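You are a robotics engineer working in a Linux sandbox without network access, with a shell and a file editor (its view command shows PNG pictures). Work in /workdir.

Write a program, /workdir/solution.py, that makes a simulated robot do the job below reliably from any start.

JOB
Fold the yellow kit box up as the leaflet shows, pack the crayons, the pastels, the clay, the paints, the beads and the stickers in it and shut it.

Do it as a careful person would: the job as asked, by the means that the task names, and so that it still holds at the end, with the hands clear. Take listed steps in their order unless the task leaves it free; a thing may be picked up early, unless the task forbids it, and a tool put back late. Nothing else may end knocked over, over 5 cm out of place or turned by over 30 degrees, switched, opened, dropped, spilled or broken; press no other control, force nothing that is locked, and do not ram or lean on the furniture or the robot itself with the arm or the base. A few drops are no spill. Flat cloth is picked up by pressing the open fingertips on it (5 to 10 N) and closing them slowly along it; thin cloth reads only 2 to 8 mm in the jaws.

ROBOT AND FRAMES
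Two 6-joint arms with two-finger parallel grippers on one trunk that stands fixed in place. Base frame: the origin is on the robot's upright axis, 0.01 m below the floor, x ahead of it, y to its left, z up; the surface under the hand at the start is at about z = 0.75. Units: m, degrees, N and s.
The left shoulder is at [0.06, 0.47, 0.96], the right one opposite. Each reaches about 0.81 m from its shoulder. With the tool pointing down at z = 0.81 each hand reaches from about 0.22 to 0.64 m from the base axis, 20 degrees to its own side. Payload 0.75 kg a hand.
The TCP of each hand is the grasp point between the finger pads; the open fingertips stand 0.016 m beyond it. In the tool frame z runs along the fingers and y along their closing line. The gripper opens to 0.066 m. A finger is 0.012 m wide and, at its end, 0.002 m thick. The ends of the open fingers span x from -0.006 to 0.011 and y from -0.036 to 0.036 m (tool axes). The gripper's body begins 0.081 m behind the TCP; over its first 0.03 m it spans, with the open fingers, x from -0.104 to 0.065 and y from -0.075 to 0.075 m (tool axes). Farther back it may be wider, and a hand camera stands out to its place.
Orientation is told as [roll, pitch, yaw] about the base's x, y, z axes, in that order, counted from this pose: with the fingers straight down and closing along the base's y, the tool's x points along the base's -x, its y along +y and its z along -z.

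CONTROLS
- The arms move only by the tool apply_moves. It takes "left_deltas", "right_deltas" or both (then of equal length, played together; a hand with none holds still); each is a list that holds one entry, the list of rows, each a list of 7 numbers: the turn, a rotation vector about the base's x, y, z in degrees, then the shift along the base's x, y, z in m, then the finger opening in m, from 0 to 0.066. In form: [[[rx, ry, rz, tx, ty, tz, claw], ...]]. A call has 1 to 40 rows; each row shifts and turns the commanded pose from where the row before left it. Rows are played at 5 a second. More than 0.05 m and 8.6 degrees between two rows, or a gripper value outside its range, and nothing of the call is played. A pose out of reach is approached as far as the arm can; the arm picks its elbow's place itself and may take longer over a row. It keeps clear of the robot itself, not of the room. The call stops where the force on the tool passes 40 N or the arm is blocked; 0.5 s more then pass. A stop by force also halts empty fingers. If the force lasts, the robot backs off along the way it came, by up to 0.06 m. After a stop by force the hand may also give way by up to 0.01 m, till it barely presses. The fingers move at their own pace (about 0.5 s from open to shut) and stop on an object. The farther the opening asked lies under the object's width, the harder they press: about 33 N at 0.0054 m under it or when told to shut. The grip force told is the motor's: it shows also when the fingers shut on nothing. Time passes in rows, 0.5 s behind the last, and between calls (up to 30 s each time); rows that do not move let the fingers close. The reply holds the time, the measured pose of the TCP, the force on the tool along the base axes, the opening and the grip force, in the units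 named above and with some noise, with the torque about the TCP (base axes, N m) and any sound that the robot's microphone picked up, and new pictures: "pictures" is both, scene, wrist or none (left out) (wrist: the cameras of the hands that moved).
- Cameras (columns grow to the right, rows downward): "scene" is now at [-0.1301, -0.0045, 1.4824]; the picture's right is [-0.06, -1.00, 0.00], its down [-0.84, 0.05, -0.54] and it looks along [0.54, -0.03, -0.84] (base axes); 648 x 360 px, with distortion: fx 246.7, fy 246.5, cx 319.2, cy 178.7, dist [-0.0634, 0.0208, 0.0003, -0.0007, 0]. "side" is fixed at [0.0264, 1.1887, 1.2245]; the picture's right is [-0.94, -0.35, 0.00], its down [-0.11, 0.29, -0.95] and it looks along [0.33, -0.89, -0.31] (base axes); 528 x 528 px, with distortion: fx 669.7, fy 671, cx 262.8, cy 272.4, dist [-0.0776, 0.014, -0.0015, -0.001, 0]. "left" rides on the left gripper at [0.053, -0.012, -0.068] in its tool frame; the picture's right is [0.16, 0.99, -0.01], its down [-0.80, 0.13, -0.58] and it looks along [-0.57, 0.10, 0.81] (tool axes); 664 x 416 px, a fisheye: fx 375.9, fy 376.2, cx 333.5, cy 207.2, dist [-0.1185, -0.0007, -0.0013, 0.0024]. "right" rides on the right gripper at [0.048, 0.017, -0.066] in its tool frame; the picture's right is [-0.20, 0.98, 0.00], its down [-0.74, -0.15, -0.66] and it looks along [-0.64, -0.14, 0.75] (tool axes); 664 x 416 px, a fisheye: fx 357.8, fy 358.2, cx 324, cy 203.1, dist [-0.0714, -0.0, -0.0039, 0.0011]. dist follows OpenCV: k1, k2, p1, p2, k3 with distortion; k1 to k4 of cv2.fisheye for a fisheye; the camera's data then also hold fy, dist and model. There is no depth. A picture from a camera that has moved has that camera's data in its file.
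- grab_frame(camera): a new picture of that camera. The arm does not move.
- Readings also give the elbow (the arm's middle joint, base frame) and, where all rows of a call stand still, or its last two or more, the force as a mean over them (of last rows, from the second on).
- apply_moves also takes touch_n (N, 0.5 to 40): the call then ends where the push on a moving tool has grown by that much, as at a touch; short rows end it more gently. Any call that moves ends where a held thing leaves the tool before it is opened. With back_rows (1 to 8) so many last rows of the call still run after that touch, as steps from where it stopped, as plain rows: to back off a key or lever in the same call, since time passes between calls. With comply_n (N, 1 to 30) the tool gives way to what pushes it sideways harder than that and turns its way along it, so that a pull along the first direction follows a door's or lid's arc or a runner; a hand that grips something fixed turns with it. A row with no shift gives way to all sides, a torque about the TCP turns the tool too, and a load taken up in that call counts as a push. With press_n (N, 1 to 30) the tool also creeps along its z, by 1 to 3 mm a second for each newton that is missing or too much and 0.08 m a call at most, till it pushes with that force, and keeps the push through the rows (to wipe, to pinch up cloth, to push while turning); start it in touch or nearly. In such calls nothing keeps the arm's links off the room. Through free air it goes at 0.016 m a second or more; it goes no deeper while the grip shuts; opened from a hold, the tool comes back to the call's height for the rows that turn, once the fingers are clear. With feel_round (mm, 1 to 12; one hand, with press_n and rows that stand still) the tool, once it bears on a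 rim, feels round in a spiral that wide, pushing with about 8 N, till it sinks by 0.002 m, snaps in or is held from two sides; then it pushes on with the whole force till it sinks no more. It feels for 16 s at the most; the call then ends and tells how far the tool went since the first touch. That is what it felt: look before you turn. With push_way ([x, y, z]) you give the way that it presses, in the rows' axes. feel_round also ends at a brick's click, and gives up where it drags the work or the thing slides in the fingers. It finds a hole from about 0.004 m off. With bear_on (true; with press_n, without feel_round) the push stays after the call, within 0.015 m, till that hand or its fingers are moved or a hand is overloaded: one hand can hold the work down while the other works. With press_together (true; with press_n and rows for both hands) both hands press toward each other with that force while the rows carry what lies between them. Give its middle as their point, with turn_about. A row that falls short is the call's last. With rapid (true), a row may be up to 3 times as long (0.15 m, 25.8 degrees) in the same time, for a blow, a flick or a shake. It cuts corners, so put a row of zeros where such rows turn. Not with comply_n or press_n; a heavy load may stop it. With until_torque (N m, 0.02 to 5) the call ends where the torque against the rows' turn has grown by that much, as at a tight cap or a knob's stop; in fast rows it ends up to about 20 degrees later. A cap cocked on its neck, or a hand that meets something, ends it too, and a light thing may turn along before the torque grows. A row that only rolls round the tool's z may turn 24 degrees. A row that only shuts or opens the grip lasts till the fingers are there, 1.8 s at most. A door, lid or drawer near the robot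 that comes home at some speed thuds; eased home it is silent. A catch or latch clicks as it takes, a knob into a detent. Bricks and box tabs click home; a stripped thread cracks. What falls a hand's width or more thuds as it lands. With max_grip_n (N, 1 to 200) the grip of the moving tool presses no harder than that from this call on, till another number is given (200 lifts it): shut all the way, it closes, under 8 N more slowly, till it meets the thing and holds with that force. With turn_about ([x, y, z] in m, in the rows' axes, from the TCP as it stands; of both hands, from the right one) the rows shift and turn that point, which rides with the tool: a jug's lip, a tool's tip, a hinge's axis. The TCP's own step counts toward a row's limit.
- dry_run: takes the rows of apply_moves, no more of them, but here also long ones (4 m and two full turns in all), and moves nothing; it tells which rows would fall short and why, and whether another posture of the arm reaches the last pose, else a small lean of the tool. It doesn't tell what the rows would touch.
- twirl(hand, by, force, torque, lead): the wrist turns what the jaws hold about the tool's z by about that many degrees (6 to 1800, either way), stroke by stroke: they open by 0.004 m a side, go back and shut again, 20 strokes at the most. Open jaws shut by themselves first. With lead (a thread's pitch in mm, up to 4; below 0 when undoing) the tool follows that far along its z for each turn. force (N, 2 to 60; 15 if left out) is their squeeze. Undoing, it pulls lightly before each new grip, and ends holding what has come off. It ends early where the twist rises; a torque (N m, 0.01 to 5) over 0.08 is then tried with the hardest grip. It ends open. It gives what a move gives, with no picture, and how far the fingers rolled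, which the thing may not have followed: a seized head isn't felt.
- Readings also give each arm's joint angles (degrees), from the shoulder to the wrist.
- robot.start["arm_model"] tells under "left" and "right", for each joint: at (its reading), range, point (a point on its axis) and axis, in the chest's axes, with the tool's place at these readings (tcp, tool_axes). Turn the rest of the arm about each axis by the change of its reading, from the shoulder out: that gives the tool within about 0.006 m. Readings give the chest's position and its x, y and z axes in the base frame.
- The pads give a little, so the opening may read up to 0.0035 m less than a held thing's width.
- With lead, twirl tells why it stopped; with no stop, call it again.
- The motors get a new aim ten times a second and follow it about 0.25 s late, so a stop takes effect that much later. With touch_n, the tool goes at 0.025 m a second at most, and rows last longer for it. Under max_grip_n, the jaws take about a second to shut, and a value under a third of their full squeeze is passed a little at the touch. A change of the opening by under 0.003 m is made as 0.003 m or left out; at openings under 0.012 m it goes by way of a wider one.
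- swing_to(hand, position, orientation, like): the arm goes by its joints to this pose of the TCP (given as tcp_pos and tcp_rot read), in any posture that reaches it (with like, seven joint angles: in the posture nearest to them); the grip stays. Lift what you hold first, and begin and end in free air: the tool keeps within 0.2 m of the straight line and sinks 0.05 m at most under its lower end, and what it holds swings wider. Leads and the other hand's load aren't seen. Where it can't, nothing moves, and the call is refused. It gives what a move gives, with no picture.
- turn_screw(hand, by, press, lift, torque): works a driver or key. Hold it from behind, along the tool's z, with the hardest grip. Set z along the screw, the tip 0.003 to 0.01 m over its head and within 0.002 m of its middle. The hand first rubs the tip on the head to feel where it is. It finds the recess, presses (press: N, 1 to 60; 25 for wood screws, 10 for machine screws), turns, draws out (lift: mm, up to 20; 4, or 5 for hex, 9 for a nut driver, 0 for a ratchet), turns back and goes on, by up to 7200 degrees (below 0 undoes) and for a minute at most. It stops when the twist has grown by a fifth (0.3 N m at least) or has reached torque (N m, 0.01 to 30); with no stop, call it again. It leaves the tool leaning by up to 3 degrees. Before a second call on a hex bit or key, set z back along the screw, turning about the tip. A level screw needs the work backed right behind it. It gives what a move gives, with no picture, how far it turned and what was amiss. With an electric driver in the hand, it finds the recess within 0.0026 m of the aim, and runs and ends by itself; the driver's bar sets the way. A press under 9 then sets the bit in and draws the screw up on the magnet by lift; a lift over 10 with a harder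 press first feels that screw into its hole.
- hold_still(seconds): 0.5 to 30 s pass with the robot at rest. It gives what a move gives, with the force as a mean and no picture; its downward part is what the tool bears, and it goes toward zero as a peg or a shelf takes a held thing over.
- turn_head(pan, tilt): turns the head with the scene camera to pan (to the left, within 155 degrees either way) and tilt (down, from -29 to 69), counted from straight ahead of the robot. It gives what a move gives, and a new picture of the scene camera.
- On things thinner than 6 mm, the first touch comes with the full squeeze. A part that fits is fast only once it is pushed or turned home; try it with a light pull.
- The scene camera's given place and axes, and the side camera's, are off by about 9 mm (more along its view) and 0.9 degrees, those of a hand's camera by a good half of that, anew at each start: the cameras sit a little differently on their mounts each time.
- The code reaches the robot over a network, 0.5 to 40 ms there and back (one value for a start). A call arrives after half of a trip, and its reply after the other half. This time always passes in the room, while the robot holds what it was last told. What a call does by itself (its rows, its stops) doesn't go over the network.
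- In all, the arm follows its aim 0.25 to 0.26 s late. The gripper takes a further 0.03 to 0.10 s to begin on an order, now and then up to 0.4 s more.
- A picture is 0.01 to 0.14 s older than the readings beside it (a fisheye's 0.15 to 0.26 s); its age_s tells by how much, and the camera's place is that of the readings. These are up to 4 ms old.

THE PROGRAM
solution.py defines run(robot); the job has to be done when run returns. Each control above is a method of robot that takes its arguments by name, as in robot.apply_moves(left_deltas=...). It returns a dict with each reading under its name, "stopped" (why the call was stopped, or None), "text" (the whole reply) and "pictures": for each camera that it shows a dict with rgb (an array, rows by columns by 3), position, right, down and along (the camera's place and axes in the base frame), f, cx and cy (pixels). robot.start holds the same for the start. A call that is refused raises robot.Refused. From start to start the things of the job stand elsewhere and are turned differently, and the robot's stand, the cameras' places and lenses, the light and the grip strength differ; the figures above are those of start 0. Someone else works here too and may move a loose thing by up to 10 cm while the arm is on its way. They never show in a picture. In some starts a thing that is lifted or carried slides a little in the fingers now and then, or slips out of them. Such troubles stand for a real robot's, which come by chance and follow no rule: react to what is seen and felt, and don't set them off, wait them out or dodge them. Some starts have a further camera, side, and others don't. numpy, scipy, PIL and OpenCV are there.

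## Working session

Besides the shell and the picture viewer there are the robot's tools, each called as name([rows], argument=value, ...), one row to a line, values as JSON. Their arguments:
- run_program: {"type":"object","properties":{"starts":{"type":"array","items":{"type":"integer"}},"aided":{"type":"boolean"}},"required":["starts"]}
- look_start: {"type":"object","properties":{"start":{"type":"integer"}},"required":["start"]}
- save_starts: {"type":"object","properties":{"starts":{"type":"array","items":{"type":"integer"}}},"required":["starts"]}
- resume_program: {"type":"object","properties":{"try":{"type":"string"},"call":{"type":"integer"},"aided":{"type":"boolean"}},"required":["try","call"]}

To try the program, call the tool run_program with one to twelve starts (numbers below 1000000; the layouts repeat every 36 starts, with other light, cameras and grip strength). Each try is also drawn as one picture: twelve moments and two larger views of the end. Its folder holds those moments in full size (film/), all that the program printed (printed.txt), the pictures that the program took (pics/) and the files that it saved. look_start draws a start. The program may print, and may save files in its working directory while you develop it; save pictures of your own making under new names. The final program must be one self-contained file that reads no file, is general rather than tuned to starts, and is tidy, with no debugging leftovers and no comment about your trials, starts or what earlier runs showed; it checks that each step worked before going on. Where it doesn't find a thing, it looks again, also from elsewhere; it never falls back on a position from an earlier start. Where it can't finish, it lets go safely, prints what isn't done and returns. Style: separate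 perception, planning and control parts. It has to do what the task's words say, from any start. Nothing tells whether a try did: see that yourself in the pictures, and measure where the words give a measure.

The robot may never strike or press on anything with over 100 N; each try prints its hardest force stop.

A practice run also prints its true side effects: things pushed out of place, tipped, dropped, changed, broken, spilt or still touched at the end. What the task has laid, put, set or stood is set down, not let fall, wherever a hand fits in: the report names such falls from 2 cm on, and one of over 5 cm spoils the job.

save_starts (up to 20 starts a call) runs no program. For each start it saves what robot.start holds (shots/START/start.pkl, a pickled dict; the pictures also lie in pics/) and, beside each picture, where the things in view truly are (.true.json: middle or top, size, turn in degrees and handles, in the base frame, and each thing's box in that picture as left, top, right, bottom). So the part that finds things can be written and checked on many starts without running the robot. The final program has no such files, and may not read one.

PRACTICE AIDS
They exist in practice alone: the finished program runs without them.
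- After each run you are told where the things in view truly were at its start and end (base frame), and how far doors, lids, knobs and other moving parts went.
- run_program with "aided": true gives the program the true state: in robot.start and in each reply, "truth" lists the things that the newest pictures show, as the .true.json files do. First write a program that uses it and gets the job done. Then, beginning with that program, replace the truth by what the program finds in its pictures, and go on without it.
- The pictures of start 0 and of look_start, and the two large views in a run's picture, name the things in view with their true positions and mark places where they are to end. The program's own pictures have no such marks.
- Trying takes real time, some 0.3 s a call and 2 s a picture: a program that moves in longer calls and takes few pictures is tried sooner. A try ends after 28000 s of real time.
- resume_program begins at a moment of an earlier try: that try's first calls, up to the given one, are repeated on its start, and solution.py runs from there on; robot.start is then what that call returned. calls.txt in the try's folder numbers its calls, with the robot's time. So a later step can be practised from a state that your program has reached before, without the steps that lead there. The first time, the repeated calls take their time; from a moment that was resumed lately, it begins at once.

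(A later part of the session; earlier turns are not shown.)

```bash
cd /workdir && ls -la . src && wc -l src/*.py
```

```text
.:
total 1448
drwxr-xr-x  8 agent agent    4096 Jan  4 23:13 .
drwxr-xr-x 22 root  root     4096 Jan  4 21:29 ..
-rw-r--r--  1 agent agent     875 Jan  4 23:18 build.py
-rw-r--r--  1 agent agent   31775 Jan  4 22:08 cal0.pkl
-rw-r--r--  1 agent agent   31775 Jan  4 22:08 cal1.pkl
-rw-r--r--  1 agent agent     700 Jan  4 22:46 calls.py
-rw-r--r--  1 agent agent    2659 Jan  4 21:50 dev.py
-rw-r--r--  1 agent agent     320 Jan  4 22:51 ed.py
-rw-r--r--  1 agent agent    3519 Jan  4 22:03 fing.py
-rw-r--r--  1 agent agent    2578 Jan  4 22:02 fitkin.py
-rw-r--r--  1 agent agent    1750 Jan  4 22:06 fitkin2.py
-rw-r--r--  1 agent agent    1814 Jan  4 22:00 fitservo.py
-rw-r--r--  1 agent agent    4268 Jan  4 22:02 flat.py
-rw-r--r--  1 agent agent    1089 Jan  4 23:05 force.py
-rw-r--r--  1 agent agent    1121 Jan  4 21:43 geo0.py
-rw-r--r--  1 agent agent 1211582 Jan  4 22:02 kin.pkl
-rw-r--r--  1 agent agent     209 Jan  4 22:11 last.sh
-rw-r--r--  1 agent agent     564 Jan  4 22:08 lib.py
-rw-r--r--  1 agent agent    2577 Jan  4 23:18 mock.py
-rw-r--r--  1 agent agent     739 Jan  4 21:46 mont.py
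-rw-r--r--  1 agent agent     278 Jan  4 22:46 off0.pkl
-rw-r--r--  1 agent agent     278 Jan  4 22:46 off1.pkl
drwxr-xr-x  2 agent agent    4096 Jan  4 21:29 pics
-rw-r--r--  1 agent agent    1230 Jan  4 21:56 plot.py
drwxr-xr-x 24 agent agent    4096 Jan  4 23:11 runs
drwxr-xr-x 42 agent agent    4096 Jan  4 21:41 shots
-rw-r--r--  1 agent agent   80027 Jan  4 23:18 solution.py
drwxr-xr-x  2 agent agent    4096 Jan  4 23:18 src
drwxr-xr-x  3 agent agent    4096 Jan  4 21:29 start0
-rw-r--r--  1 agent agent    1099 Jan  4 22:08 t1.py
-rw-r--r--  1 agent agent     801 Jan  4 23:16 t2.py
drwxr-xr-x  2 agent agent    4096 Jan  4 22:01 v

src:
total 156
drwxr-xr-x 2 agent agent  4096 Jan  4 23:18 .
drwxr-xr-x 8 agent agent  4096 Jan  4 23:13 ..
-rw-r--r-- 1 agent agent  2796 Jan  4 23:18 10_geometry.py
-rw-r--r-- 1 agent agent  5567 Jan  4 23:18 20_arm.py
-rw-r--r-- 1 agent agent  4417 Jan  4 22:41 30_box.py
-rw-r--r-- 1 agent agent  8408 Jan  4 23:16 40_vision.py
-rw-r--r-- 1 agent agent 10490 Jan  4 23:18 45_estimate.py
-rw-r--r-- 1 agent agent  4778 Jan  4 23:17 47_things.py
-rw-r--r-- 1 agent agent  7674 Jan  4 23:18 50_plan.py
-rw-r--r-- 1 agent agent 11380 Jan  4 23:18 55_strokes.py
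-rw-r--r-- 1 agent agent  7725 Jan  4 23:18 60_control.py
-rw-r--r-- 1 agent agent  3035 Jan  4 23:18 65_watch.py
-rw-r--r-- 1 agent agent  6111 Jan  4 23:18 70_job.py
-rw-r--r-- 1 agent agent  2177 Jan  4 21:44 base0.py
-rw-r--r-- 1 agent agent  5940 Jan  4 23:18 devwrap.py
-rw-r--r-- 1 agent agent  1630 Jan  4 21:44 e1.py
-rw-r--r-- 1 agent agent  1687 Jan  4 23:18 e10.py
-rw-r--r-- 1 agent agent  2346 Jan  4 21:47 e2.py
-rw-r--r-- 1 agent agent   944 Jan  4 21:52 e3.py
-rw-r--r-- 1 agent agent  1590 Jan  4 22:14 e4.py
-rw-r--r-- 1 agent agent  1823 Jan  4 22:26 e5.py
-rw-r--r-- 1 agent agent   936 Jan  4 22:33 e6.py
-rw-r--r-- 1 agent agent   712 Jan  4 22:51 e7.py
-rw-r--r-- 1 agent agent  1460 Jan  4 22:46 e8.py
-rw-r--r-- 1 agent agent  2507 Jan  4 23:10 e9.py
-rw-r--r-- 1 agent agent  1886 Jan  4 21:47 kin0.py
  101 src/10_geometry.py
  107 src/20_arm.py
   81 src/30_box.py
  162 src/40_vision.py
  207 src/45_estimate.py
   89 src/47_things.py
  138 src/50_plan.py
  213 src/55_strokes.py
  152 src/60_control.py
   62 src/65_watch.py
  111 src/70_job.py
   38 src/base0.py
   94 src/devwrap.py
   30 src/e1.py
   19 src/e10.py
   41 src/e2.py
   18 src/e3.py
   22 src/e4.py
   21 src/e5.py
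   14 src/e6.py
   10 src/e7.py
   17 src/e8.py
   27 src/e9.py
   27 src/kin0.py
 1801 total
```

```bash
cd /workdir && cat src/10_geometry.py src/20_arm.py src/30_box.py
```

```text
"""Folds the yellow kit box, packs the six packs into it and shuts it."""
import itertools
from collections import namedtuple
from functools import cached_property, partial

import cv2
import numpy as np
from scipy.optimize import least_squares
from scipy.spatial.distance import cdist
from scipy.spatial.transform import Rotation

# ======================================================================================
# Geometry
# ======================================================================================
DEG = np.pi / 180
MM = 0.001
X, Y, Z = np.eye(3)
NO_LOAD = np.zeros(6)  # force and torque
HANDS = ("left", "right")
Solid = namedtuple("Solid", "pose size")


class Failure(Exception):
    """A step that cannot be done or did not work."""


def other(hand):
    return HANDS[1 - HANDS.index(hand)]


def unit(v):
    v = np.asarray(v, float)
    return v / (np.linalg.norm(v, axis=-1, keepdims=True) + 1e-12)


def polar(angle):
    return np.array([np.cos(angle), np.sin(angle)])


def wrap(angle):
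    return (angle + np.pi) % (2 * np.pi) - np.pi


def rotation(vector):
    return cv2.Rodrigues(np.asarray(vector, float))[0]


def rotation_vector(matrix):
    return Rotation.from_matrix(matrix).as_rotvec()


def pose(position=(0, 0, 0), axes=np.eye(3)):
    result = np.eye(4)
    result[:3, :3], result[:3, 3] = axes, position
    return result


def small_pose(twist):
    """Pose from a rotation vector followed by a shift."""
    return pose(twist[3:], rotation(twist[:3]))


def inverse(frame):
    return pose(-frame[:3, :3].T @ frame[:3, 3], frame[:3, :3].T)


def transform(frame, points):
    return np.asarray(points, float) @ frame[:3, :3].T + frame[:3, 3]


def turn_about(point, axis, angle):
    axes = rotation(np.asarray(axis) * angle)
    return pose(point - axes @ point, axes)


def blend(start, end, share):
    turn = rotation_vector(end[:3, :3] @ start[:3, :3].T)
    return pose(start[:3, 3] + share * (end[:3, 3] - start[:3, 3]), rotation(share * turn) @ start[:3, :3])


def separation(start, end):
    """Distance and angle between two poses."""
    return (np.linalg.norm(end[:3, 3] - start[:3, 3]),
            np.linalg.norm(rotation_vector(end[:3, :3] @ start[:3, :3].T)))


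def corners(solid):
    return transform(solid.pose, np.array(list(itertools.product((-0.5, 0.5), repeat=3))) * solid.size)


def level_pose(x, y, z, yaw):
    return pose((x, y, z), rotation(Z * yaw))


def within(outline, points, margin=0.0):
    """Which points lie over a convex outline, at least `margin` inside its edges."""
    inwards = np.cross(Z, unit(np.roll(outline, -1, 0) - outline))
    inwards *= np.sign(np.sum(inwards * (outline.mean(0) - outline), 1))[:, None]
    return np.all(points @ inwards.T - np.sum(inwards * outline, 1) > margin, -1)


# ======================================================================================
# Model of the arms
# ======================================================================================
OPEN = 0.066
TOOL_DOWN = np.diag([-1.0, 1.0, -1.0])
TIP = pose((0.0027, 0, 0.016))  # middle of the fingertips in the tool frame
UPPER_ARM = np.array([0.05955, 0, 0.3])
FOREARM = 0.3
WRIST_TO_TCP = 0.1997
JOINT_RANGE = DEG * np.array([[-175, -104, 2, -175, -105, -175], [175, 70, 178, 175, 126, 175]])
JOINT_STIFFNESS = np.array([43.0, 265, 227, 78, 37, 10.4])  # N m / rad
SAG_PER_LOAD = DEG * np.array([0, 2.57, 1.70, 3.59, 3.22, 0])
FRICTION = DEG * np.array([0.06, -0.06, 0.11, 0.15, 0.17, 0.18])
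FRICTION_PER_LOAD = DEG * np.array([0, 2.01, 0.79, 1.72, 1.07, 0])
START_LEAD = DEG * np.array([0, 0.22, 0.05, 0, 0, 0])
BASE_PLATE = Solid(pose((-0.015, 0, 0.8)), np.array([0.4, 1.2, 0.07]))


class Kinematics:
    """The nominal chain of one arm, as its readings have it."""

    def __init__(self, hand):
        self.hand = hand
        self.mirror = -1 if hand == "left" else 1
        self.shoulder = np.array([0.06, -0.47 * self.mirror, 0.96])

    def chain(self, q):
        """The TCP's pose, and a point and the direction of each joint's axis."""
        frames = [rotation(Z * q[0])]
        for axis, angle in zip((Y, Y, Z, Y, Z), q[1:]):
            frames.append(frames[-1] @ rotation(axis * angle))
        elbow = self.shoulder + frames[1] @ UPPER_ARM
        wrist = elbow + frames[2][:, 2] * FOREARM
        points = np.array([self.shoulder, self.shoulder, elbow, wrist, wrist, wrist])
        axes = np.array([frame[:, column] for frame, column in zip(frames, (2, 1, 1, 2, 1, 2))])
        return pose(wrist + frames[5][:, 2] * WRIST_TO_TCP, frames[5]), points, axes

    def forward(self, q):
        return self.chain(q)[0]

    def solve(self, tcp, near=None):
        """Joint angles for a TCP pose, or None when it is out of reach."""
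        wrist = tcp[:3, 3] - tcp[:3, 2] * WRIST_TO_TCP - self.shoulder
        upper, kink = np.linalg.norm(UPPER_ARM), np.arctan2(UPPER_ARM[0], UPPER_ARM[2])
        cosine = (wrist @ wrist - upper ** 2 - FOREARM ** 2) / (2 * upper * FOREARM)
        if abs(cosine) > 1:
            return None
        bend = np.arccos(cosine)
        waist = np.arctan2(wrist[1], wrist[0])
        lift = (np.arctan2(np.hypot(*wrist[:2]), wrist[2]) - kink
                - np.arctan2(FOREARM * np.sin(bend), upper + FOREARM * cosine))
        rest = (rotation(Z * waist) @ rotation(Y * (lift + bend + kink))).T @ tcp[:3, :3]
        q = np.array([waist, lift, bend + kink, np.arctan2(rest[1, 2], rest[0, 2]),
                      np.arccos(np.clip(rest[2, 2], -1, 1)), np.arctan2(rest[2, 1], -rest[2, 0])])
        if near is None:
            return q
        flipped = q * [1, 1, 1, 1, -1, 1] + [0, 0, 0, np.pi, 0, np.pi]
        return min((near + wrap(option - near) for option in (q, flipped)), key=lambda o: np.abs(o - near).sum())

    def read_tcp(self, reply):
        axes = Rotation.from_euler("xyz", reply[self.hand + "_tcp_rot"], degrees=True).as_matrix()
        return pose(reply[self.hand + "_tcp_pos"], axes @ TOOL_DOWN)

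    def read_joints(self, reply):
        """The joint readings, sharpened by the finer reading of the TCP."""
        signs = [self.mirror, 1, 1, self.mirror, 1, self.mirror]
        coarse = DEG * np.array(reply[self.hand + "_joint angles"])[[0, 1, 3, 4, 5, 6]] * signs
        fine = self.solve(self.read_tcp(reply), coarse)
        return coarse if fine is None else fine

    def gravity_load(self, q):
        """The arm's own weight on each joint, as a lever in metres."""
        tcp, points, axes = self.chain(q)
        hand = 0.0784 * tcp[:3, 2] - 0.0026 * tcp[:3, 0]
        forearm = hand + points[3] - points[2]
        upper = points[2] - points[1]
        whole = forearm + 0.783 * upper - 0.111 * np.cross(axes[1], upper)
        levers = np.array([whole, whole, forearm, hand, hand, hand])
        return axes[:, 1] * levers[:, 0] - axes[:, 0] * levers[:, 1]

    def deflection(self, q, load):
        """How far the joints' aims must lead for the hand to exert a force and a torque at its tip."""
        tcp, points, axes = self.chain(q)
        return np.c_[np.cross(axes, (tcp @ TIP)[:3, 3] - points), axes] @ load / JOINT_STIFFNESS


def finger_section(height, width):
    """Corners of the finger on the tool's +y side at a height above its tip."""
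    near, far = 0.00764 + 0.204 * height, -0.00218 - 0.356 * height
    inner, outer = width / 2 + 0.0974 * height, width / 2 + 0.00174 + 0.427 * min(height, 0.058)
    return np.array([[x, y, 0.016 - height] for x, y in ((near, outer), (near, inner), (far, inner), (far, outer))])


FINGER = MM * np.array([(2.4, 2, 12, 5), (1.6, 4.5, 2, 8), (6, 8, -12, 8), (-5, 8, -12, 8), (9, 12, -27, 10),
                        (-11, 12, -27, 10), (12, 16, -44, 13), (-15, 16, -44, 13)])
FINGER_SPHERES = 2 * len(FINGER)
BODY = MM * np.array([(x, y, -80, 19) for x in (-11, 13) for y in (-60, -30, 0, 30, 60)]
                     + [(-5, 0, -112, 36), (-5, 0, -152, 36), (0, 0, -200, 45), (-50, 0, -120, 20), (-82, 0, -108, 29)])
FINGER_EDGES = np.concatenate([finger_section(height, 0) - TIP[:3, 3] for height in np.arange(0, 0.06, MM)])


def hand_spheres(width, mount):
    """Spheres around the fingers, the gripper's body and its camera, in the tool frame."""
    finger = FINGER + [0, width / 2, 0, 0]
    return np.r_[finger, finger * [1, -1, 1, 1], BODY, [[*(mount[:3, 3] - 0.008 * mount[:3, 2]), 0.017]]]


# ======================================================================================
# Model of the box: origin under the middle of its floor, x to its right side, y to its back
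# ======================================================================================
CARD = 0.003
HALF_WIDTH, HALF_DEPTH, WALL = 0.0965, 0.0915, 0.05
EAR_CREASE = 0.0883
Panel = namedtuple("Panel", "parent pivot axis outline creases")


def make_panels():
    """The blank's panels as they lie flat. `creases` numbers the outline's edges that are not cut."""
    def symmetric(half):
        return half + [(-x, y) for x, y in half[::-1]]

    panels = {
        "floor": Panel(None, (0, 0), X, symmetric([(0.0965, -0.0915), (0.0965, 0.0915)]), (0, 1, 2, 3)),
        "front wall": Panel("floor", (0, -0.0915), -X, symmetric([(0.097, -0.1415), (0.097, -0.0915)]), (1, 3)),
        "wall top": Panel("front wall", (0, -0.1415), -X, symmetric([(0.094, -0.1485), (0.094, -0.1415)]), (1, 3)),
        "inner wall": Panel("wall top", (0, -0.1485), -X, symmetric(
            [(0.036, -0.195), (0.038, -0.1975), (0.068, -0.1975), (0.07, -0.195), (0.0905, -0.195),
             (0.0935, -0.1485)]), (5,)),
        "back wall": Panel("floor", (0, 0.0915), X, symmetric([(0.097, 0.0915), (0.097, 0.1417)]), (1, 3)),
        "lid": Panel("back wall", (0, 0.1417), X, symmetric([(0.094, 0.1417), (0.094, 0.3148)]), (0, 1, 2, 3)),
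        "lid flap": Panel("lid", (0, 0.3148), X, symmetric([(0.09, 0.3148), (0.0785, 0.357)]), (3,)),
    }
    sided = {
        "side": Panel("floor", (0.0965, 0), -Y, [(0.0965, -0.0883), (0.1465, -0.0883), (0.1465, 0.0883),
                                                 (0.0965, 0.0883)], (0, 2, 3)),
        "front ear": Panel("side", (0.122, -0.0883), -X, [(0.1, -0.0883), (0.1, -0.1465), (0.135, -0.1465),
                                                          (0.1447, -0.127), (0.1447, -0.0883)], (4,)),
        "back ear": Panel("side", (0.122, 0.0883), X, [(0.145, 0.0883), (0.145, 0.125), (0.135, 0.1445),
                                                       (0.1, 0.1445), (0.1, 0.0883)], (4,)),
        "lid wing": Panel("lid", (0.092, 0.228), -Y, [(0.094, 0.147), (0.108, 0.153), (0.122, 0.168),
                                                      (0.1365, 0.193), (0.1367, 0.291), (0.094, 0.3088)], (5,)),
    }
    for side, sign in (("right", 1), ("left", -1)):
        for name, panel in sided.items():
            panels[f"{side} {name}"] = Panel(
                f"{side} side" if panel.parent == "side" else panel.parent, (sign * panel.pivot[0], panel.pivot[1]),
                panel.axis * [1, sign, 1], [(sign * x, y) for x, y in panel.outline], panel.creases)
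    return {name: panel._replace(pivot=np.array([*panel.pivot, CARD / 2]),
                                 outline=np.array([[x, y, CARD / 2] for x, y in panel.outline]))
            for name, panel in panels.items()}


PANELS = make_panels()
NAMES = list(PANELS)
HINGES = NAMES[1:]
FLAT_SOLIDS = {name: Solid(pose((panel.outline.min(0) + panel.outline.max(0)) / 2), np.ptp(panel.outline, axis=0) + CARD * Z)
               for name, panel in PANELS.items()}


def panel_frames(angles):
    """For each panel, the pose that carries it from the flat blank to its folded place."""
    frames = {"floor": np.eye(4)}
    for name in HINGES:
        panel = PANELS[name]
        frames[name] = frames[panel.parent] @ turn_about(panel.pivot, panel.axis, angles.get(name, 0.0))
    return frames


def sample_edges(step=0.004):
    """Points along the cut edges: place, outward direction and the panel's number."""
    points, outwards, owners = [], [], []
    for number, panel in enumerate(PANELS.values()):
        for edge, (start, end) in enumerate(zip(panel.outline, np.roll(panel.outline, -1, 0))):
            length = np.linalg.norm(end - start)
            if edge in panel.creases or length < 0.008:
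                continue
            outward = np.cross(unit(end - start), Z)
            outward *= np.sign(outward @ (start - panel.outline.mean(0)))
            for along in np.linspace(0.003, length - 0.003, max(1, int(length / step))):
                points.append(start + unit(end - start) * along)
                outwards.append(outward)
                owners.append(number)
    return np.array(points), np.array(outwards), np.array(owners)


EDGE_POINTS, EDGE_OUTWARDS, EDGE_OWNERS = sample_edges()
```

```bash
cd /workdir && cat src/40_vision.py src/45_estimate.py src/47_things.py
```

```text
# ======================================================================================
# Perception: pictures
# ======================================================================================
Pack = namedtuple("Pack", "size hue saturation")
PACKS = {"crayons": Pack(MM * np.array([87, 51.5, 18]), 5, 0.68), "pastels": Pack(MM * np.array([75, 43, 19]), 214, 0.62),
         "clay": Pack(MM * np.array([70, 36, 21]), 128, 0.56), "paints": Pack(MM * np.array([62, 32, 18]), 27, 0.7),
         "beads": Pack(MM * np.array([48, 36, 21]), 333, 0.42), "stickers": Pack(MM * np.array([52, 40, 16]), 272, 0.42)}
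COLOURS = [*PACKS, "table", "card", "grey", "dark"]


def tint(hue, saturation):
    return saturation * np.exp(1j * DEG * hue)


class View:
    """One picture with its lens and the state of the arms when it was taken."""

    def __init__(self, camera, picture, joints, widths):
        self.camera, self.lens, self.joints, self.widths = camera, picture, joints, widths
        self.rgb = cv2.GaussianBlur(np.asarray(picture["rgb"], np.float32), (0, 0), 0.8)
        self.brightness = self.rgb.mean(2)
        self.warmth = self.rgb[..., 0] - self.rgb[..., 2]
        self.yellowness = self.warmth / (3 * self.brightness + 30)
        left, _, right = np.linalg.svd(np.stack([picture[axis] for axis in ("right", "down", "along")], 1))
        self.given_pose = pose(picture["position"], left @ right)

    @cached_property
    def chroma(self):
        """Each pixel's saturation and hue as one complex number."""
        hue, saturation, _ = cv2.split(cv2.cvtColor(self.rgb / 255, cv2.COLOR_RGB2HSV))
        return tint(hue, saturation)

    @cached_property
    def tints(self):
        """The chroma of each of COLOURS in this picture's light."""
        hue, saturation = np.angle(self.chroma, deg=True) % 360, np.abs(self.chroma)

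        def typical(first, last, least, default):
            chosen = (hue > first) & (hue < last) & (saturation > least) & (self.brightness > 55)
            return (np.median(hue[chosen]), np.median(saturation[chosen])) if chosen.mean() > 0.01 else default

        table, card = typical(140, 245, 0.13, (200, 0.3)), typical(34, 65, 0.45, (44, 0.68))
        tints = {name: tint(pack.hue, pack.saturation) for name, pack in PACKS.items()}
        tints.update(table=tint(table[0], min(table[1], 0.48)), card=tint(*card), grey=0)
        tints.update(pastels=tint(214, max(0.58, abs(tints["table"]) + 0.26)), paints=tint(card[0] - 15, card[1]))
        return tints

    @cached_property
    def labels(self):
        """For each pixel, the number of the nearest of COLOURS."""
        nearest = np.argmin([np.abs(self.chroma - each) for each in self.tints.values()], 0)
        return np.where(self.rgb.max(2) > 33, nearest, COLOURS.index("dark"))

    def mask(self, *colours):
        return np.isin(self.labels, [COLOURS.index(colour) for colour in colours]).astype(np.float32)

    def pixels(self, local):
        """Where points given in the camera's frame show in the picture."""
        k = self.lens["dist"]
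        if self.lens["model"] == "fisheye":
            radius = np.hypot(local[..., 0], local[..., 1]) + 1e-12
            angle = np.minimum(np.arctan2(radius, local[..., 2]), 1.5)
            square = angle ** 2
            scale = angle * (1 + square * (k[0] + square * (k[1] + square * (k[2] + square * k[3])))) / radius
            x, y = local[..., 0] * scale, local[..., 1] * scale
        else:
            depth = np.maximum(local[..., 2], 1e-3)
            a, b = local[..., 0] / depth, local[..., 1] / depth
            square = np.minimum(a * a + b * b, 4)
            scale = 1 + square * (k[0] + square * (k[1] + square * k[4]))
            x = a * scale + 2 * k[2] * a * b + k[3] * (square + 2 * a * a)
            y = b * scale + k[2] * (square + 2 * b * b) + 2 * k[3] * a * b
        return np.stack([self.lens["f"] * x + self.lens["cx"], self.lens["fy"] * y + self.lens["cy"]], -1)

    def project(self, eye, points):
        return self.pixels((points - eye[:3, 3]) @ eye[:3, :3])

    def silhouette(self, eye, *bodies):
        """Mask of what convex bodies, each given by its corners, cover in the picture."""
        mask = np.zeros(self.brightness.shape, np.uint8)
        for body in bodies:
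            cv2.fillConvexPoly(mask, cv2.convexHull(np.round(self.project(eye, body)).astype(np.int32)), 1)
        return mask > 0

    def edge_pixels(self, eye, points, tangents, outwards):
        """Pixels of points on an edge, and the edge's outward normals in the picture."""
        pixels = self.project(eye, points)
        along = self.project(eye, points + MM * tangents) - pixels
        normals = unit(along[..., ::-1] * [1, -1])
        facing = np.sum((self.project(eye, points + MM * outwards) - pixels) * normals, -1, keepdims=True)
        return pixels, normals * np.where(facing < 0, -1, 1)


def sample(image, pixels):
    grid = np.asarray(pixels, np.float32)
    if grid.ndim == 2:
        return sample(image, grid[:, None])[:, 0]
    if not grid.size:
        return np.zeros(grid.shape[:2] + image.shape[2:], image.dtype)
    return cv2.remap(image, grid, None, cv2.INTER_LINEAR, borderValue=0)


class Profiles:
    """Short lines across an expected edge, sampled every half pixel."""

    def __init__(self, pixels, normals, reach):
        steps = np.arange(-reach - 3, reach + 3.1, 0.5)
        self.offsets = steps[6:-6]
        self.grid = pixels[:, None] + normals[:, None] * steps[None, :, None]

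    def flanks(self, image):
        values = sample(image, self.grid)
        return values[:, :-12], values[:, 12:]

    def slope(self, image):
        values = sample(image, self.grid)
        return values[:, 8:-4] - values[:, 4:-8]

    def peak(self, strength, allowed):
        """Which lines have an allowed peak, and its offset in pixels."""
        rows = np.arange(len(strength))
        best = np.clip(np.argmax(strength * allowed, 1), 1, strength.shape[1] - 2)
        before, top, after = (strength[rows, best + shift] for shift in (-1, 0, 1))
        found = allowed[rows, best] & (top >= before) & (top >= after) & (top > 0)
        return found, self.offsets[best] + 0.25 * (before - after) / np.minimum(before - 2 * top + after, -1e-6)


def finger_edges(width):
    """The fingers' outline as the hand's own camera sees it: points, tangents, outward directions."""
    sections = np.array([finger_section(height, width) for height in np.arange(0.002, 0.04, 0.0015)])
    end = np.linspace([-0.001, width / 2, 0.016], [0.005, width / 2, 0.016], 12)
    points, tangents, outwards = [end], [np.tile(X, (12, 1))], [np.tile(Z, (12, 1))]
    for corner in (0, 2):
        points.append(sections[:, corner])
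        tangents.append(unit(np.gradient(sections[:, corner], axis=0)))
        outwards.append(unit(sections[:, corner] - sections.mean(1)))
    return [np.concatenate(part + [half * [1, -1, 1] for half in part]) for part in (points, tangents, outwards)]


def fit_mount(view, mount):
    """Corrects a hand camera's pose in the tool frame by the outline of the open fingers."""
    edges = finger_edges(view.widths[view.camera])
    value = view.rgb.max(2)
    _, normals = view.edge_pixels(mount, *edges)
    shifts = MM * np.mgrid[-12:13, -12:13, -24:25:3].reshape(3, -1).T
    pixels = view.pixels(transform(inverse(mount), edges[0][::3]) - shifts[:, None])
    soft = cv2.GaussianBlur(np.log(value + 20), (0, 0), 2)
    contrast = sample(soft, pixels + 4 * normals[::3]) - sample(soft, pixels - 4 * normals[::3])
    twist = np.r_[0, 0, 0, shifts[np.argmax(contrast.sum(1))]]
    prior = np.diag(np.repeat([0.3 * DEG, 10 * MM], 3) ** -2.0)
    for reach in (10, 6, 4, 3, 3):
        pixels, normals = view.edge_pixels(mount @ small_pose(twist), *edges)
        profiles = Profiles(pixels, normals, reach)
        inside, outside = profiles.flanks(value)
        found, offsets = profiles.peak(profiles.slope(value), (inside < 0.6 * outside) & (inside < 90))
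        slopes = np.stack([np.sum((view.project(mount @ small_pose(twist + step), edges[0]) - pixels) * normals, 1)
                           for step in 1e-6 * np.eye(6)], 1) / 1e-6
        weighted = slopes.T * found / np.hypot(1, 4 * offsets / reach)
        twist += np.linalg.solve(weighted @ slopes + prior, weighted @ (offsets * found) - prior @ twist)
    return mount @ small_pose(twist)


# ======================================================================================
# Perception: where the arms, the cameras and the box truly are
# ======================================================================================
TABLE_GUESS = 0.745
CELL = 0.004
PLAN = np.mgrid[0:1:CELL, -0.8:0.8:CELL].transpose(1, 2, 0)


class World:
    """Joint estimate, with covariance, of the arms' errors, the cameras' errors and the box's state."""

    SPREADS = {
        **{f"{hand} joints": DEG * np.array([1, 1, 1, 2.5, 2.5, 2.5]) for hand in HANDS},
        **{f"{hand} base": np.repeat([0.4 * DEG, 3 * MM], 3) for hand in HANDS},
        **{f"{hand} camera": np.repeat([0.2 * DEG, 0.2 * MM], 3) for hand in HANDS},
        "scene camera": np.array([0.7 * DEG] * 3 + [6 * MM, 6 * MM, 14 * MM]),
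        "box": np.array([0.02 * DEG, 0.02 * DEG, 3 * DEG, 20 * MM, 20 * MM, 12 * MM]),
        "hinges": np.full(len(HINGES), 0.01 * DEG),
    }
    VIEW_SPREAD = np.repeat([0.12 * DEG, 0.5 * MM], 3)

    def __init__(self, kinematics):
        self.kinematics, self.mounts, self.things, self.slots = kinematics, {}, {}, {}
        size = 0
        for name, spread in self.SPREADS.items():
            self.slots[name] = np.arange(size, size + len(spread))
            size += len(spread)
        self.state = np.zeros(size)
        self.covariance = np.diag(np.concatenate(list(self.SPREADS.values())) ** 2)

    def part(self, name):
        return self.state[self.slots[name]]

    @property
    def box(self):
        roll, pitch, yaw, *position = self.part("box")
        return pose(position, rotation(Z * yaw) @ rotation([roll, pitch, 0]))

    @property
    def angles(self):
        return dict(zip(HINGES, self.part("hinges")))

    @property
    def table(self):
        return self.part("box")[5]

    def expect(self, angles):
        for name, angle in angles.items():
            self.state[self.slots["hinges"][HINGES.index(name)]] = angle

    def solids(self, angles):
        """The box's panels, with some of its angles changed, and the other things on the table."""
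        box, frames = self.box, panel_frames({**self.angles, **angles})
        return {**{name: Solid(box @ frames[name] @ flat.pose, flat.size) for name, flat in FLAT_SOLIDS.items()},
                **self.things, "base plate": BASE_PLATE}

    def base(self, hand):
        shoulder = pose(self.kinematics[hand].shoulder)
        return shoulder @ small_pose(self.part(hand + " base")) @ inverse(shoulder)

    def tip(self, hand, q):
        """True pose of the fingertips at the given joint readings."""
        return self.base(hand) @ self.kinematics[hand].forward(q + self.part(hand + " joints")) @ TIP

    def joints_for(self, hand, tip, near=None):
        """The joint readings at which the fingertips truly have this pose, or None."""
        q = self.kinematics[hand].solve(inverse(self.base(hand)) @ tip @ inverse(TIP), near)
        return None if q is None else q - self.part(hand + " joints")

    def eye(self, view):
        if view.camera not in HANDS:
            return view.given_pose @ small_pose(self.part("scene camera"))
        return (self.tip(view.camera, view.joints[view.camera]) @ small_pose(self.part(view.camera + " camera"))
                @ inverse(TIP) @ self.mounts[view.camera])

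    def panel_poses(self):
        return self.box @ np.array(list(panel_frames(self.angles).values()))

    def twists(self, measure, slots):
        """How the poses that `measure` returns move with each state variable, as 4x4 rates."""
        back = np.linalg.inv(measure())
        rates = []
        for slot in slots:
            self.state[slot] += 1e-6
            rates.append((measure() @ back - np.eye(4)) / 1e-6)
            self.state[slot] -= 1e-6
        return np.array(rates)

    def camera_slots(self, view):
        kinds = ("joints", "base", "camera") if view.camera in HANDS else ("camera",)
        return np.concatenate([self.slots[f"{view.camera} {kind}"] for kind in kinds])

    def refine(self, views, match, reaches, guesses=None):
        """Fits the state to the box's edges in the views; returns the number of edge points that agree."""
        size = len(self.state)
        start, slack = self.state.copy(), np.zeros((len(views), 6))
        prior = np.diag(np.r_[np.zeros(size), np.tile(self.VIEW_SPREAD, len(views)) ** -2.0])
        prior[:size, :size] = np.linalg.inv(self.covariance)
        box_slots = np.r_[self.slots["box"], self.slots["hinges"]]
        for round_number, reach in enumerate(reaches):
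            information = prior.copy()
            pull = prior @ np.r_[start - self.state, -slack.ravel()]
            poses, box_rates, agreeing = self.panel_poses(), self.twists(self.panel_poses, box_slots), []
            for number, view in enumerate(views):
                eye = self.eye(view) @ small_pose(slack[number])
                guessed = guesses is not None and round_number < len(reaches) // 2
                points, owners, seen, normals = match(view, self.box @ guesses[number] if guessed else eye, poses, reach)
                pixels = view.project(eye, points)
                errors = np.sum((seen - pixels) * normals, 1)
                gradient = np.stack([np.sum((view.project(eye, points + 1e-5 * axis) - pixels) * normals, 1)
                                     for axis in (X, Y, Z)], 1) / 1e-5
                full = np.c_[points, np.ones(len(points))]
                slopes = np.zeros((len(points), len(pull)))
                slopes[:, box_slots] = np.einsum("ni,knij,nj->nk", gradient, box_rates[:, owners, :3], full)
                slots = self.camera_slots(view)
                eye_rates = self.twists(lambda: self.eye(view), slots)
                slopes[:, slots] = -np.einsum("ni,kij,nj->nk", gradient, eye_rates[:, :3], full)
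                slopes[:, size + 6 * number:size + 6 * number + 6] = -np.c_[
                    np.cross(points - eye[:3, 3], gradient) @ eye[:3, :3], gradient @ eye[:3, :3]]
                scale = 50 if guessed else reach / 3
                weighted = slopes.T / (1 + (errors / scale) ** 2)
                information += weighted @ slopes
                pull += weighted @ errors
                agreeing.append(int(np.sum(np.abs(errors) < 1.2)))
            step = np.linalg.solve(information, pull)
            self.state += step[:size]
            slack += step[size:].reshape(-1, 6)
        self.covariance = np.linalg.inv(information)[:size, :size]
        return agreeing


def match_outline(view, eye, poses, reach):
    """Finds the cut edges where the card shows against the table."""
    frames = poses[EDGE_OWNERS]
    points = np.einsum("nij,nj->ni", frames[:, :3, :3], EDGE_POINTS) + frames[:, :3, 3]
    outwards = np.einsum("nij,nj->ni", frames[:, :3, :3], EDGE_OUTWARDS)
    faces, sight = frames[:, :3, 2], eye[:3, 3] - points
    towards = np.sign(np.sum(faces * sight, 1)) * np.where(np.sum(outwards * sight, 1) > 0, -0.2, 0.5)
    points = points + faces * CARD * towards[:, None]
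    pixels, normals = view.edge_pixels(eye, points, np.cross(faces, outwards), outwards)
    profiles = Profiles(pixels, normals, reach)
    card, table = profiles.flanks(view.yellowness)
    inside, outside = profiles.flanks(view.brightness)
    allowed = ((card > 0.14) & (table < 0.06) & (inside > 45) & (outside > 40)
               & (outside > 0.45 * inside) & (inside > 0.55 * outside))
    found, offsets = profiles.peak(-profiles.slope(view.warmth), allowed)
    found &= ~SLIT
    return points[found], EDGE_OWNERS[found], (pixels + normals * offsets[:, None])[found], normals[found]


SLIT = (np.abs(np.abs(EDGE_POINTS[:, 0]) - 0.0985) < 0.002) & (np.abs(EDGE_POINTS[:, 1]) < 0.146)


def card_evidence(view, blur):
    """+1 where the picture shows card, -1 where it shows something else that is lit, else 0."""
    evidence = np.where(view.brightness > 45, np.where(view.yellowness > 0.14, 1, -1), 0)
    return cv2.GaussianBlur(evidence.astype(np.float32), (0, 0), blur)


def outline_probes():
    """Points just inside and just outside the flat blank, and the evidence expected at them."""
    points, outwards = EDGE_POINTS[~SLIT][::4], EDGE_OUTWARDS[~SLIT][::4]
    return np.r_[points - 0.01 * outwards, points + 0.01 * outwards], np.repeat([1.0, -1.0], len(points))


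def plan_pixels(view, eye, height):
    """Where the cells of a level plan of the table show in a picture."""
    return view.project(eye, np.dstack([PLAN, np.full(PLAN.shape[:2], height)]))


def search_plan(plan, probes, expected, yaws):
    """Where a pattern of probes best finds what it expects: (score, x, y, yaw)."""
    best = (-np.inf,)
    for yaw in DEG * np.array(yaws):
        kernel = np.zeros((201, 201), np.float32)
        cells = np.round((probes @ rotation(Z * yaw).T)[:, :2] / CELL).astype(int) + 100
        np.add.at(kernel, tuple(cells.T), expected / len(expected))
        scores = cv2.filter2D(plan, -1, kernel, borderType=cv2.BORDER_CONSTANT)
        best = max(best, (scores.max(), *PLAN[np.unravel_index(np.argmax(scores), scores.shape)], yaw))
    return best


def search_blank(view, eye):
    """Rough place of the flat blank on the table: (score, x, y, yaw)."""
    plan = sample(card_evidence(view, 1), plan_pixels(view, eye, TABLE_GUESS))
    return search_plan(plan, *outline_probes(), range(0, 360, 2))


def align_to_blank(view, eye):
    """A camera's pose in the frame of the flat blank, from a guess that may be degrees off."""
    probes, expected = outline_probes()
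    turns = DEG * np.mgrid[-12:13, -12:13, -8:9:2].reshape(3, -1).T
    pixels = view.pixels(transform(inverse(eye), probes) @ Rotation.from_rotvec(turns).as_matrix())
    eye = eye @ pose(axes=rotation(turns[np.argmax(sample(card_evidence(view, 3), pixels) @ expected)]))
    flat = np.tile(np.eye(4), (len(PANELS), 1, 1))
    damping = np.diag(np.repeat([1 * DEG, 5 * MM], 3) ** -2.0)
    for reach in (16, 16, 12, 12, 8, 8, 5, 3):
        points, _, seen, normals = match_outline(view, eye, flat, reach)
        pixels = view.project(eye, points)
        errors = np.sum((seen - pixels) * normals, 1)
        slopes = np.stack([np.sum((view.project(eye @ small_pose(step), points) - pixels) * normals, 1)
                           for step in 1e-6 * np.eye(6)], 1) / 1e-6
        weighted = slopes.T / (1 + (2 * errors / reach) ** 2)
        eye = eye @ small_pose(np.linalg.solve(weighted @ slopes + damping, weighted @ errors))
    return eye


# ======================================================================================
# Perception: the packs and the leaflet
# ======================================================================================
LOOKALIKES = {"paints": ["card"], "crayons": ["paints"], "beads": ["crayons"]}
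LEAFLET_SIZE, LEAFLET_LEAN = np.array([0.004, 0.42, 0.3]), 30 * DEG


def rectangle(length, width, yaw):
    """A turned rectangle as a mask of plan cells."""
    x, y, _ = np.moveaxis(CELL * np.mgrid[-20:21, -20:21, :1].transpose(1, 2, 3, 0)[:, :, 0] @ rotation(Z * yaw), -1, 0)
    return ((np.abs(x) < length / 2) & (np.abs(y) < width / 2)).astype(np.float32)


def average(plan, mask):
    return cv2.filter2D(plan, -1, mask / mask.sum(), borderType=cv2.BORDER_CONSTANT)


def find_pack(view, eye, name, ground, allowed=True):
    """A pack that lies at the height `ground` within the allowed pixels, as a solid, or None."""
    size = PACKS[name].size
    pixels = plan_pixels(view, eye, ground + size[2] / 2)
    own = sample((view.mask(name) + 0.7 * view.mask(*LOOKALIKES.get(name, ()))) * allowed, pixels)
    bare = sample(view.mask("table"), pixels)
    best = (-np.inf,)
    for yaw in np.arange(0, 180, 15) * DEG:
        ring = rectangle(*size[:2] + 0.04, yaw) - rectangle(*size[:2] + 0.016, yaw)
        scores = (average(own, rectangle(*size[:2], yaw)) - average(own, ring)) * np.minimum(average(bare, ring) / 0.55, 1)
        best = max(best, (scores.max(), *PLAN[np.unravel_index(np.argmax(scores), scores.shape)], yaw))
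    if best[0] < 0.4:
        return None
    return fit_pack(view, eye, name, ground, *best[1:])


def fit_pack(view, eye, name, ground, x, y, yaw):
    """Fits a pack's place and size to how far its patch of colour reaches in each direction."""
    def solid(values):
        size = PACKS[name].size * values[3]
        return Solid(level_pose(*values[:2], ground + size[2] / 2, values[2]), size)

    start = np.array([x, y, yaw, 1])
    colour = view.chroma[view.silhouette(eye, corners(solid([x, y, yaw, 0.8])))]
    rivals = np.min([np.abs(view.chroma - view.tints[other]) for other in ("table", "card", "grey")], 0)
    patch = np.abs(view.chroma - np.median(colour.real) - 1j * np.median(colour.imag)) < np.minimum(rivals, 0.35)
    patch &= view.silhouette(eye, corners(solid(start)._replace(size=PACKS[name].size + (0.03, 0.03, 0))))
    patch = cv2.morphologyEx(patch.astype(np.uint8), cv2.MORPH_CLOSE, np.ones((5, 5)))
    _, parts, stats, _ = cv2.connectedComponentsWithStats(cv2.morphologyEx(patch, cv2.MORPH_OPEN, np.ones((3, 3))))
    if len(stats) < 2:
        return None
    large = 1 + np.flatnonzero(stats[1:, cv2.CC_STAT_AREA] > 0.1 * stats[1:, cv2.CC_STAT_AREA].max())
    directions = polar(np.arange(0, 360, 5) * DEG)
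    reach = (np.argwhere(np.isin(parts, large))[:, ::-1] @ directions).max(0) + 0.5

    def misfit(values):
        return np.r_[(view.project(eye, corners(solid(values))) @ directions).max(0) - reach, 45 * (values[3] - 1)]

    fits = [least_squares(misfit, start + (0, 0, turn, 0), loss="soft_l1", x_scale=(MM, MM, DEG, 0.02))
            for turn in (0, np.pi / 2)]
    best = min(fits, key=lambda fit: fit.cost).x
    return solid(best) if 0.75 < best[3] < 1.18 else None


def find_packs(view, world, names):
    """Those of the named packs that the picture shows on the table."""
    eye, found = world.eye(view), {}
    allowed = ~view.silhouette(eye, *(transform(frame, panel.outline) for frame, panel in zip(world.panel_poses(), PANELS.values())))
    for name in (name for name in PACKS if name in names):
        pack = find_pack(view, eye, name, world.table, allowed)
        if pack:
            found[name] = pack
            allowed &= ~view.silhouette(eye, corners(pack))
    return found


def find_leaflet(view, eye, table):
    """The leaflet as a leaning slab, from where its white lower edge stands on the table, or None."""
    pixels = plan_pixels(view, eye, table)
    lit = np.median(view.brightness[view.mask("table") > 0])
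    plan = sample(view.mask("grey") * (view.brightness > 0.8 * lit) - view.mask("table"), pixels)
    half = LEAFLET_SIZE[1] / 2
    along = np.linspace(0.01 - half, half - 0.01, 40)
    white = [(x, y, 0) for x in (0.005, 0.012) for y in along]
    bare = [(-x, y, 0) for x, y, _ in white] + [(x, side * (half + y), 0) for x in (0.005, 0.012)
                                                 for side in (1, -1) for y in np.arange(0.01, 0.07, 0.01)]
    score, x, y, yaw = search_plan(plan, np.array(white + bare), np.repeat([1, -1], [len(white), len(bare)]), range(-60, 61))
    if score < 0.5:
        return None
    return Solid(level_pose(x, y, table, yaw) @ pose(axes=rotation(Y * LEAFLET_LEAN)) @ pose(LEAFLET_SIZE * Z / 2), LEAFLET_SIZE)
```

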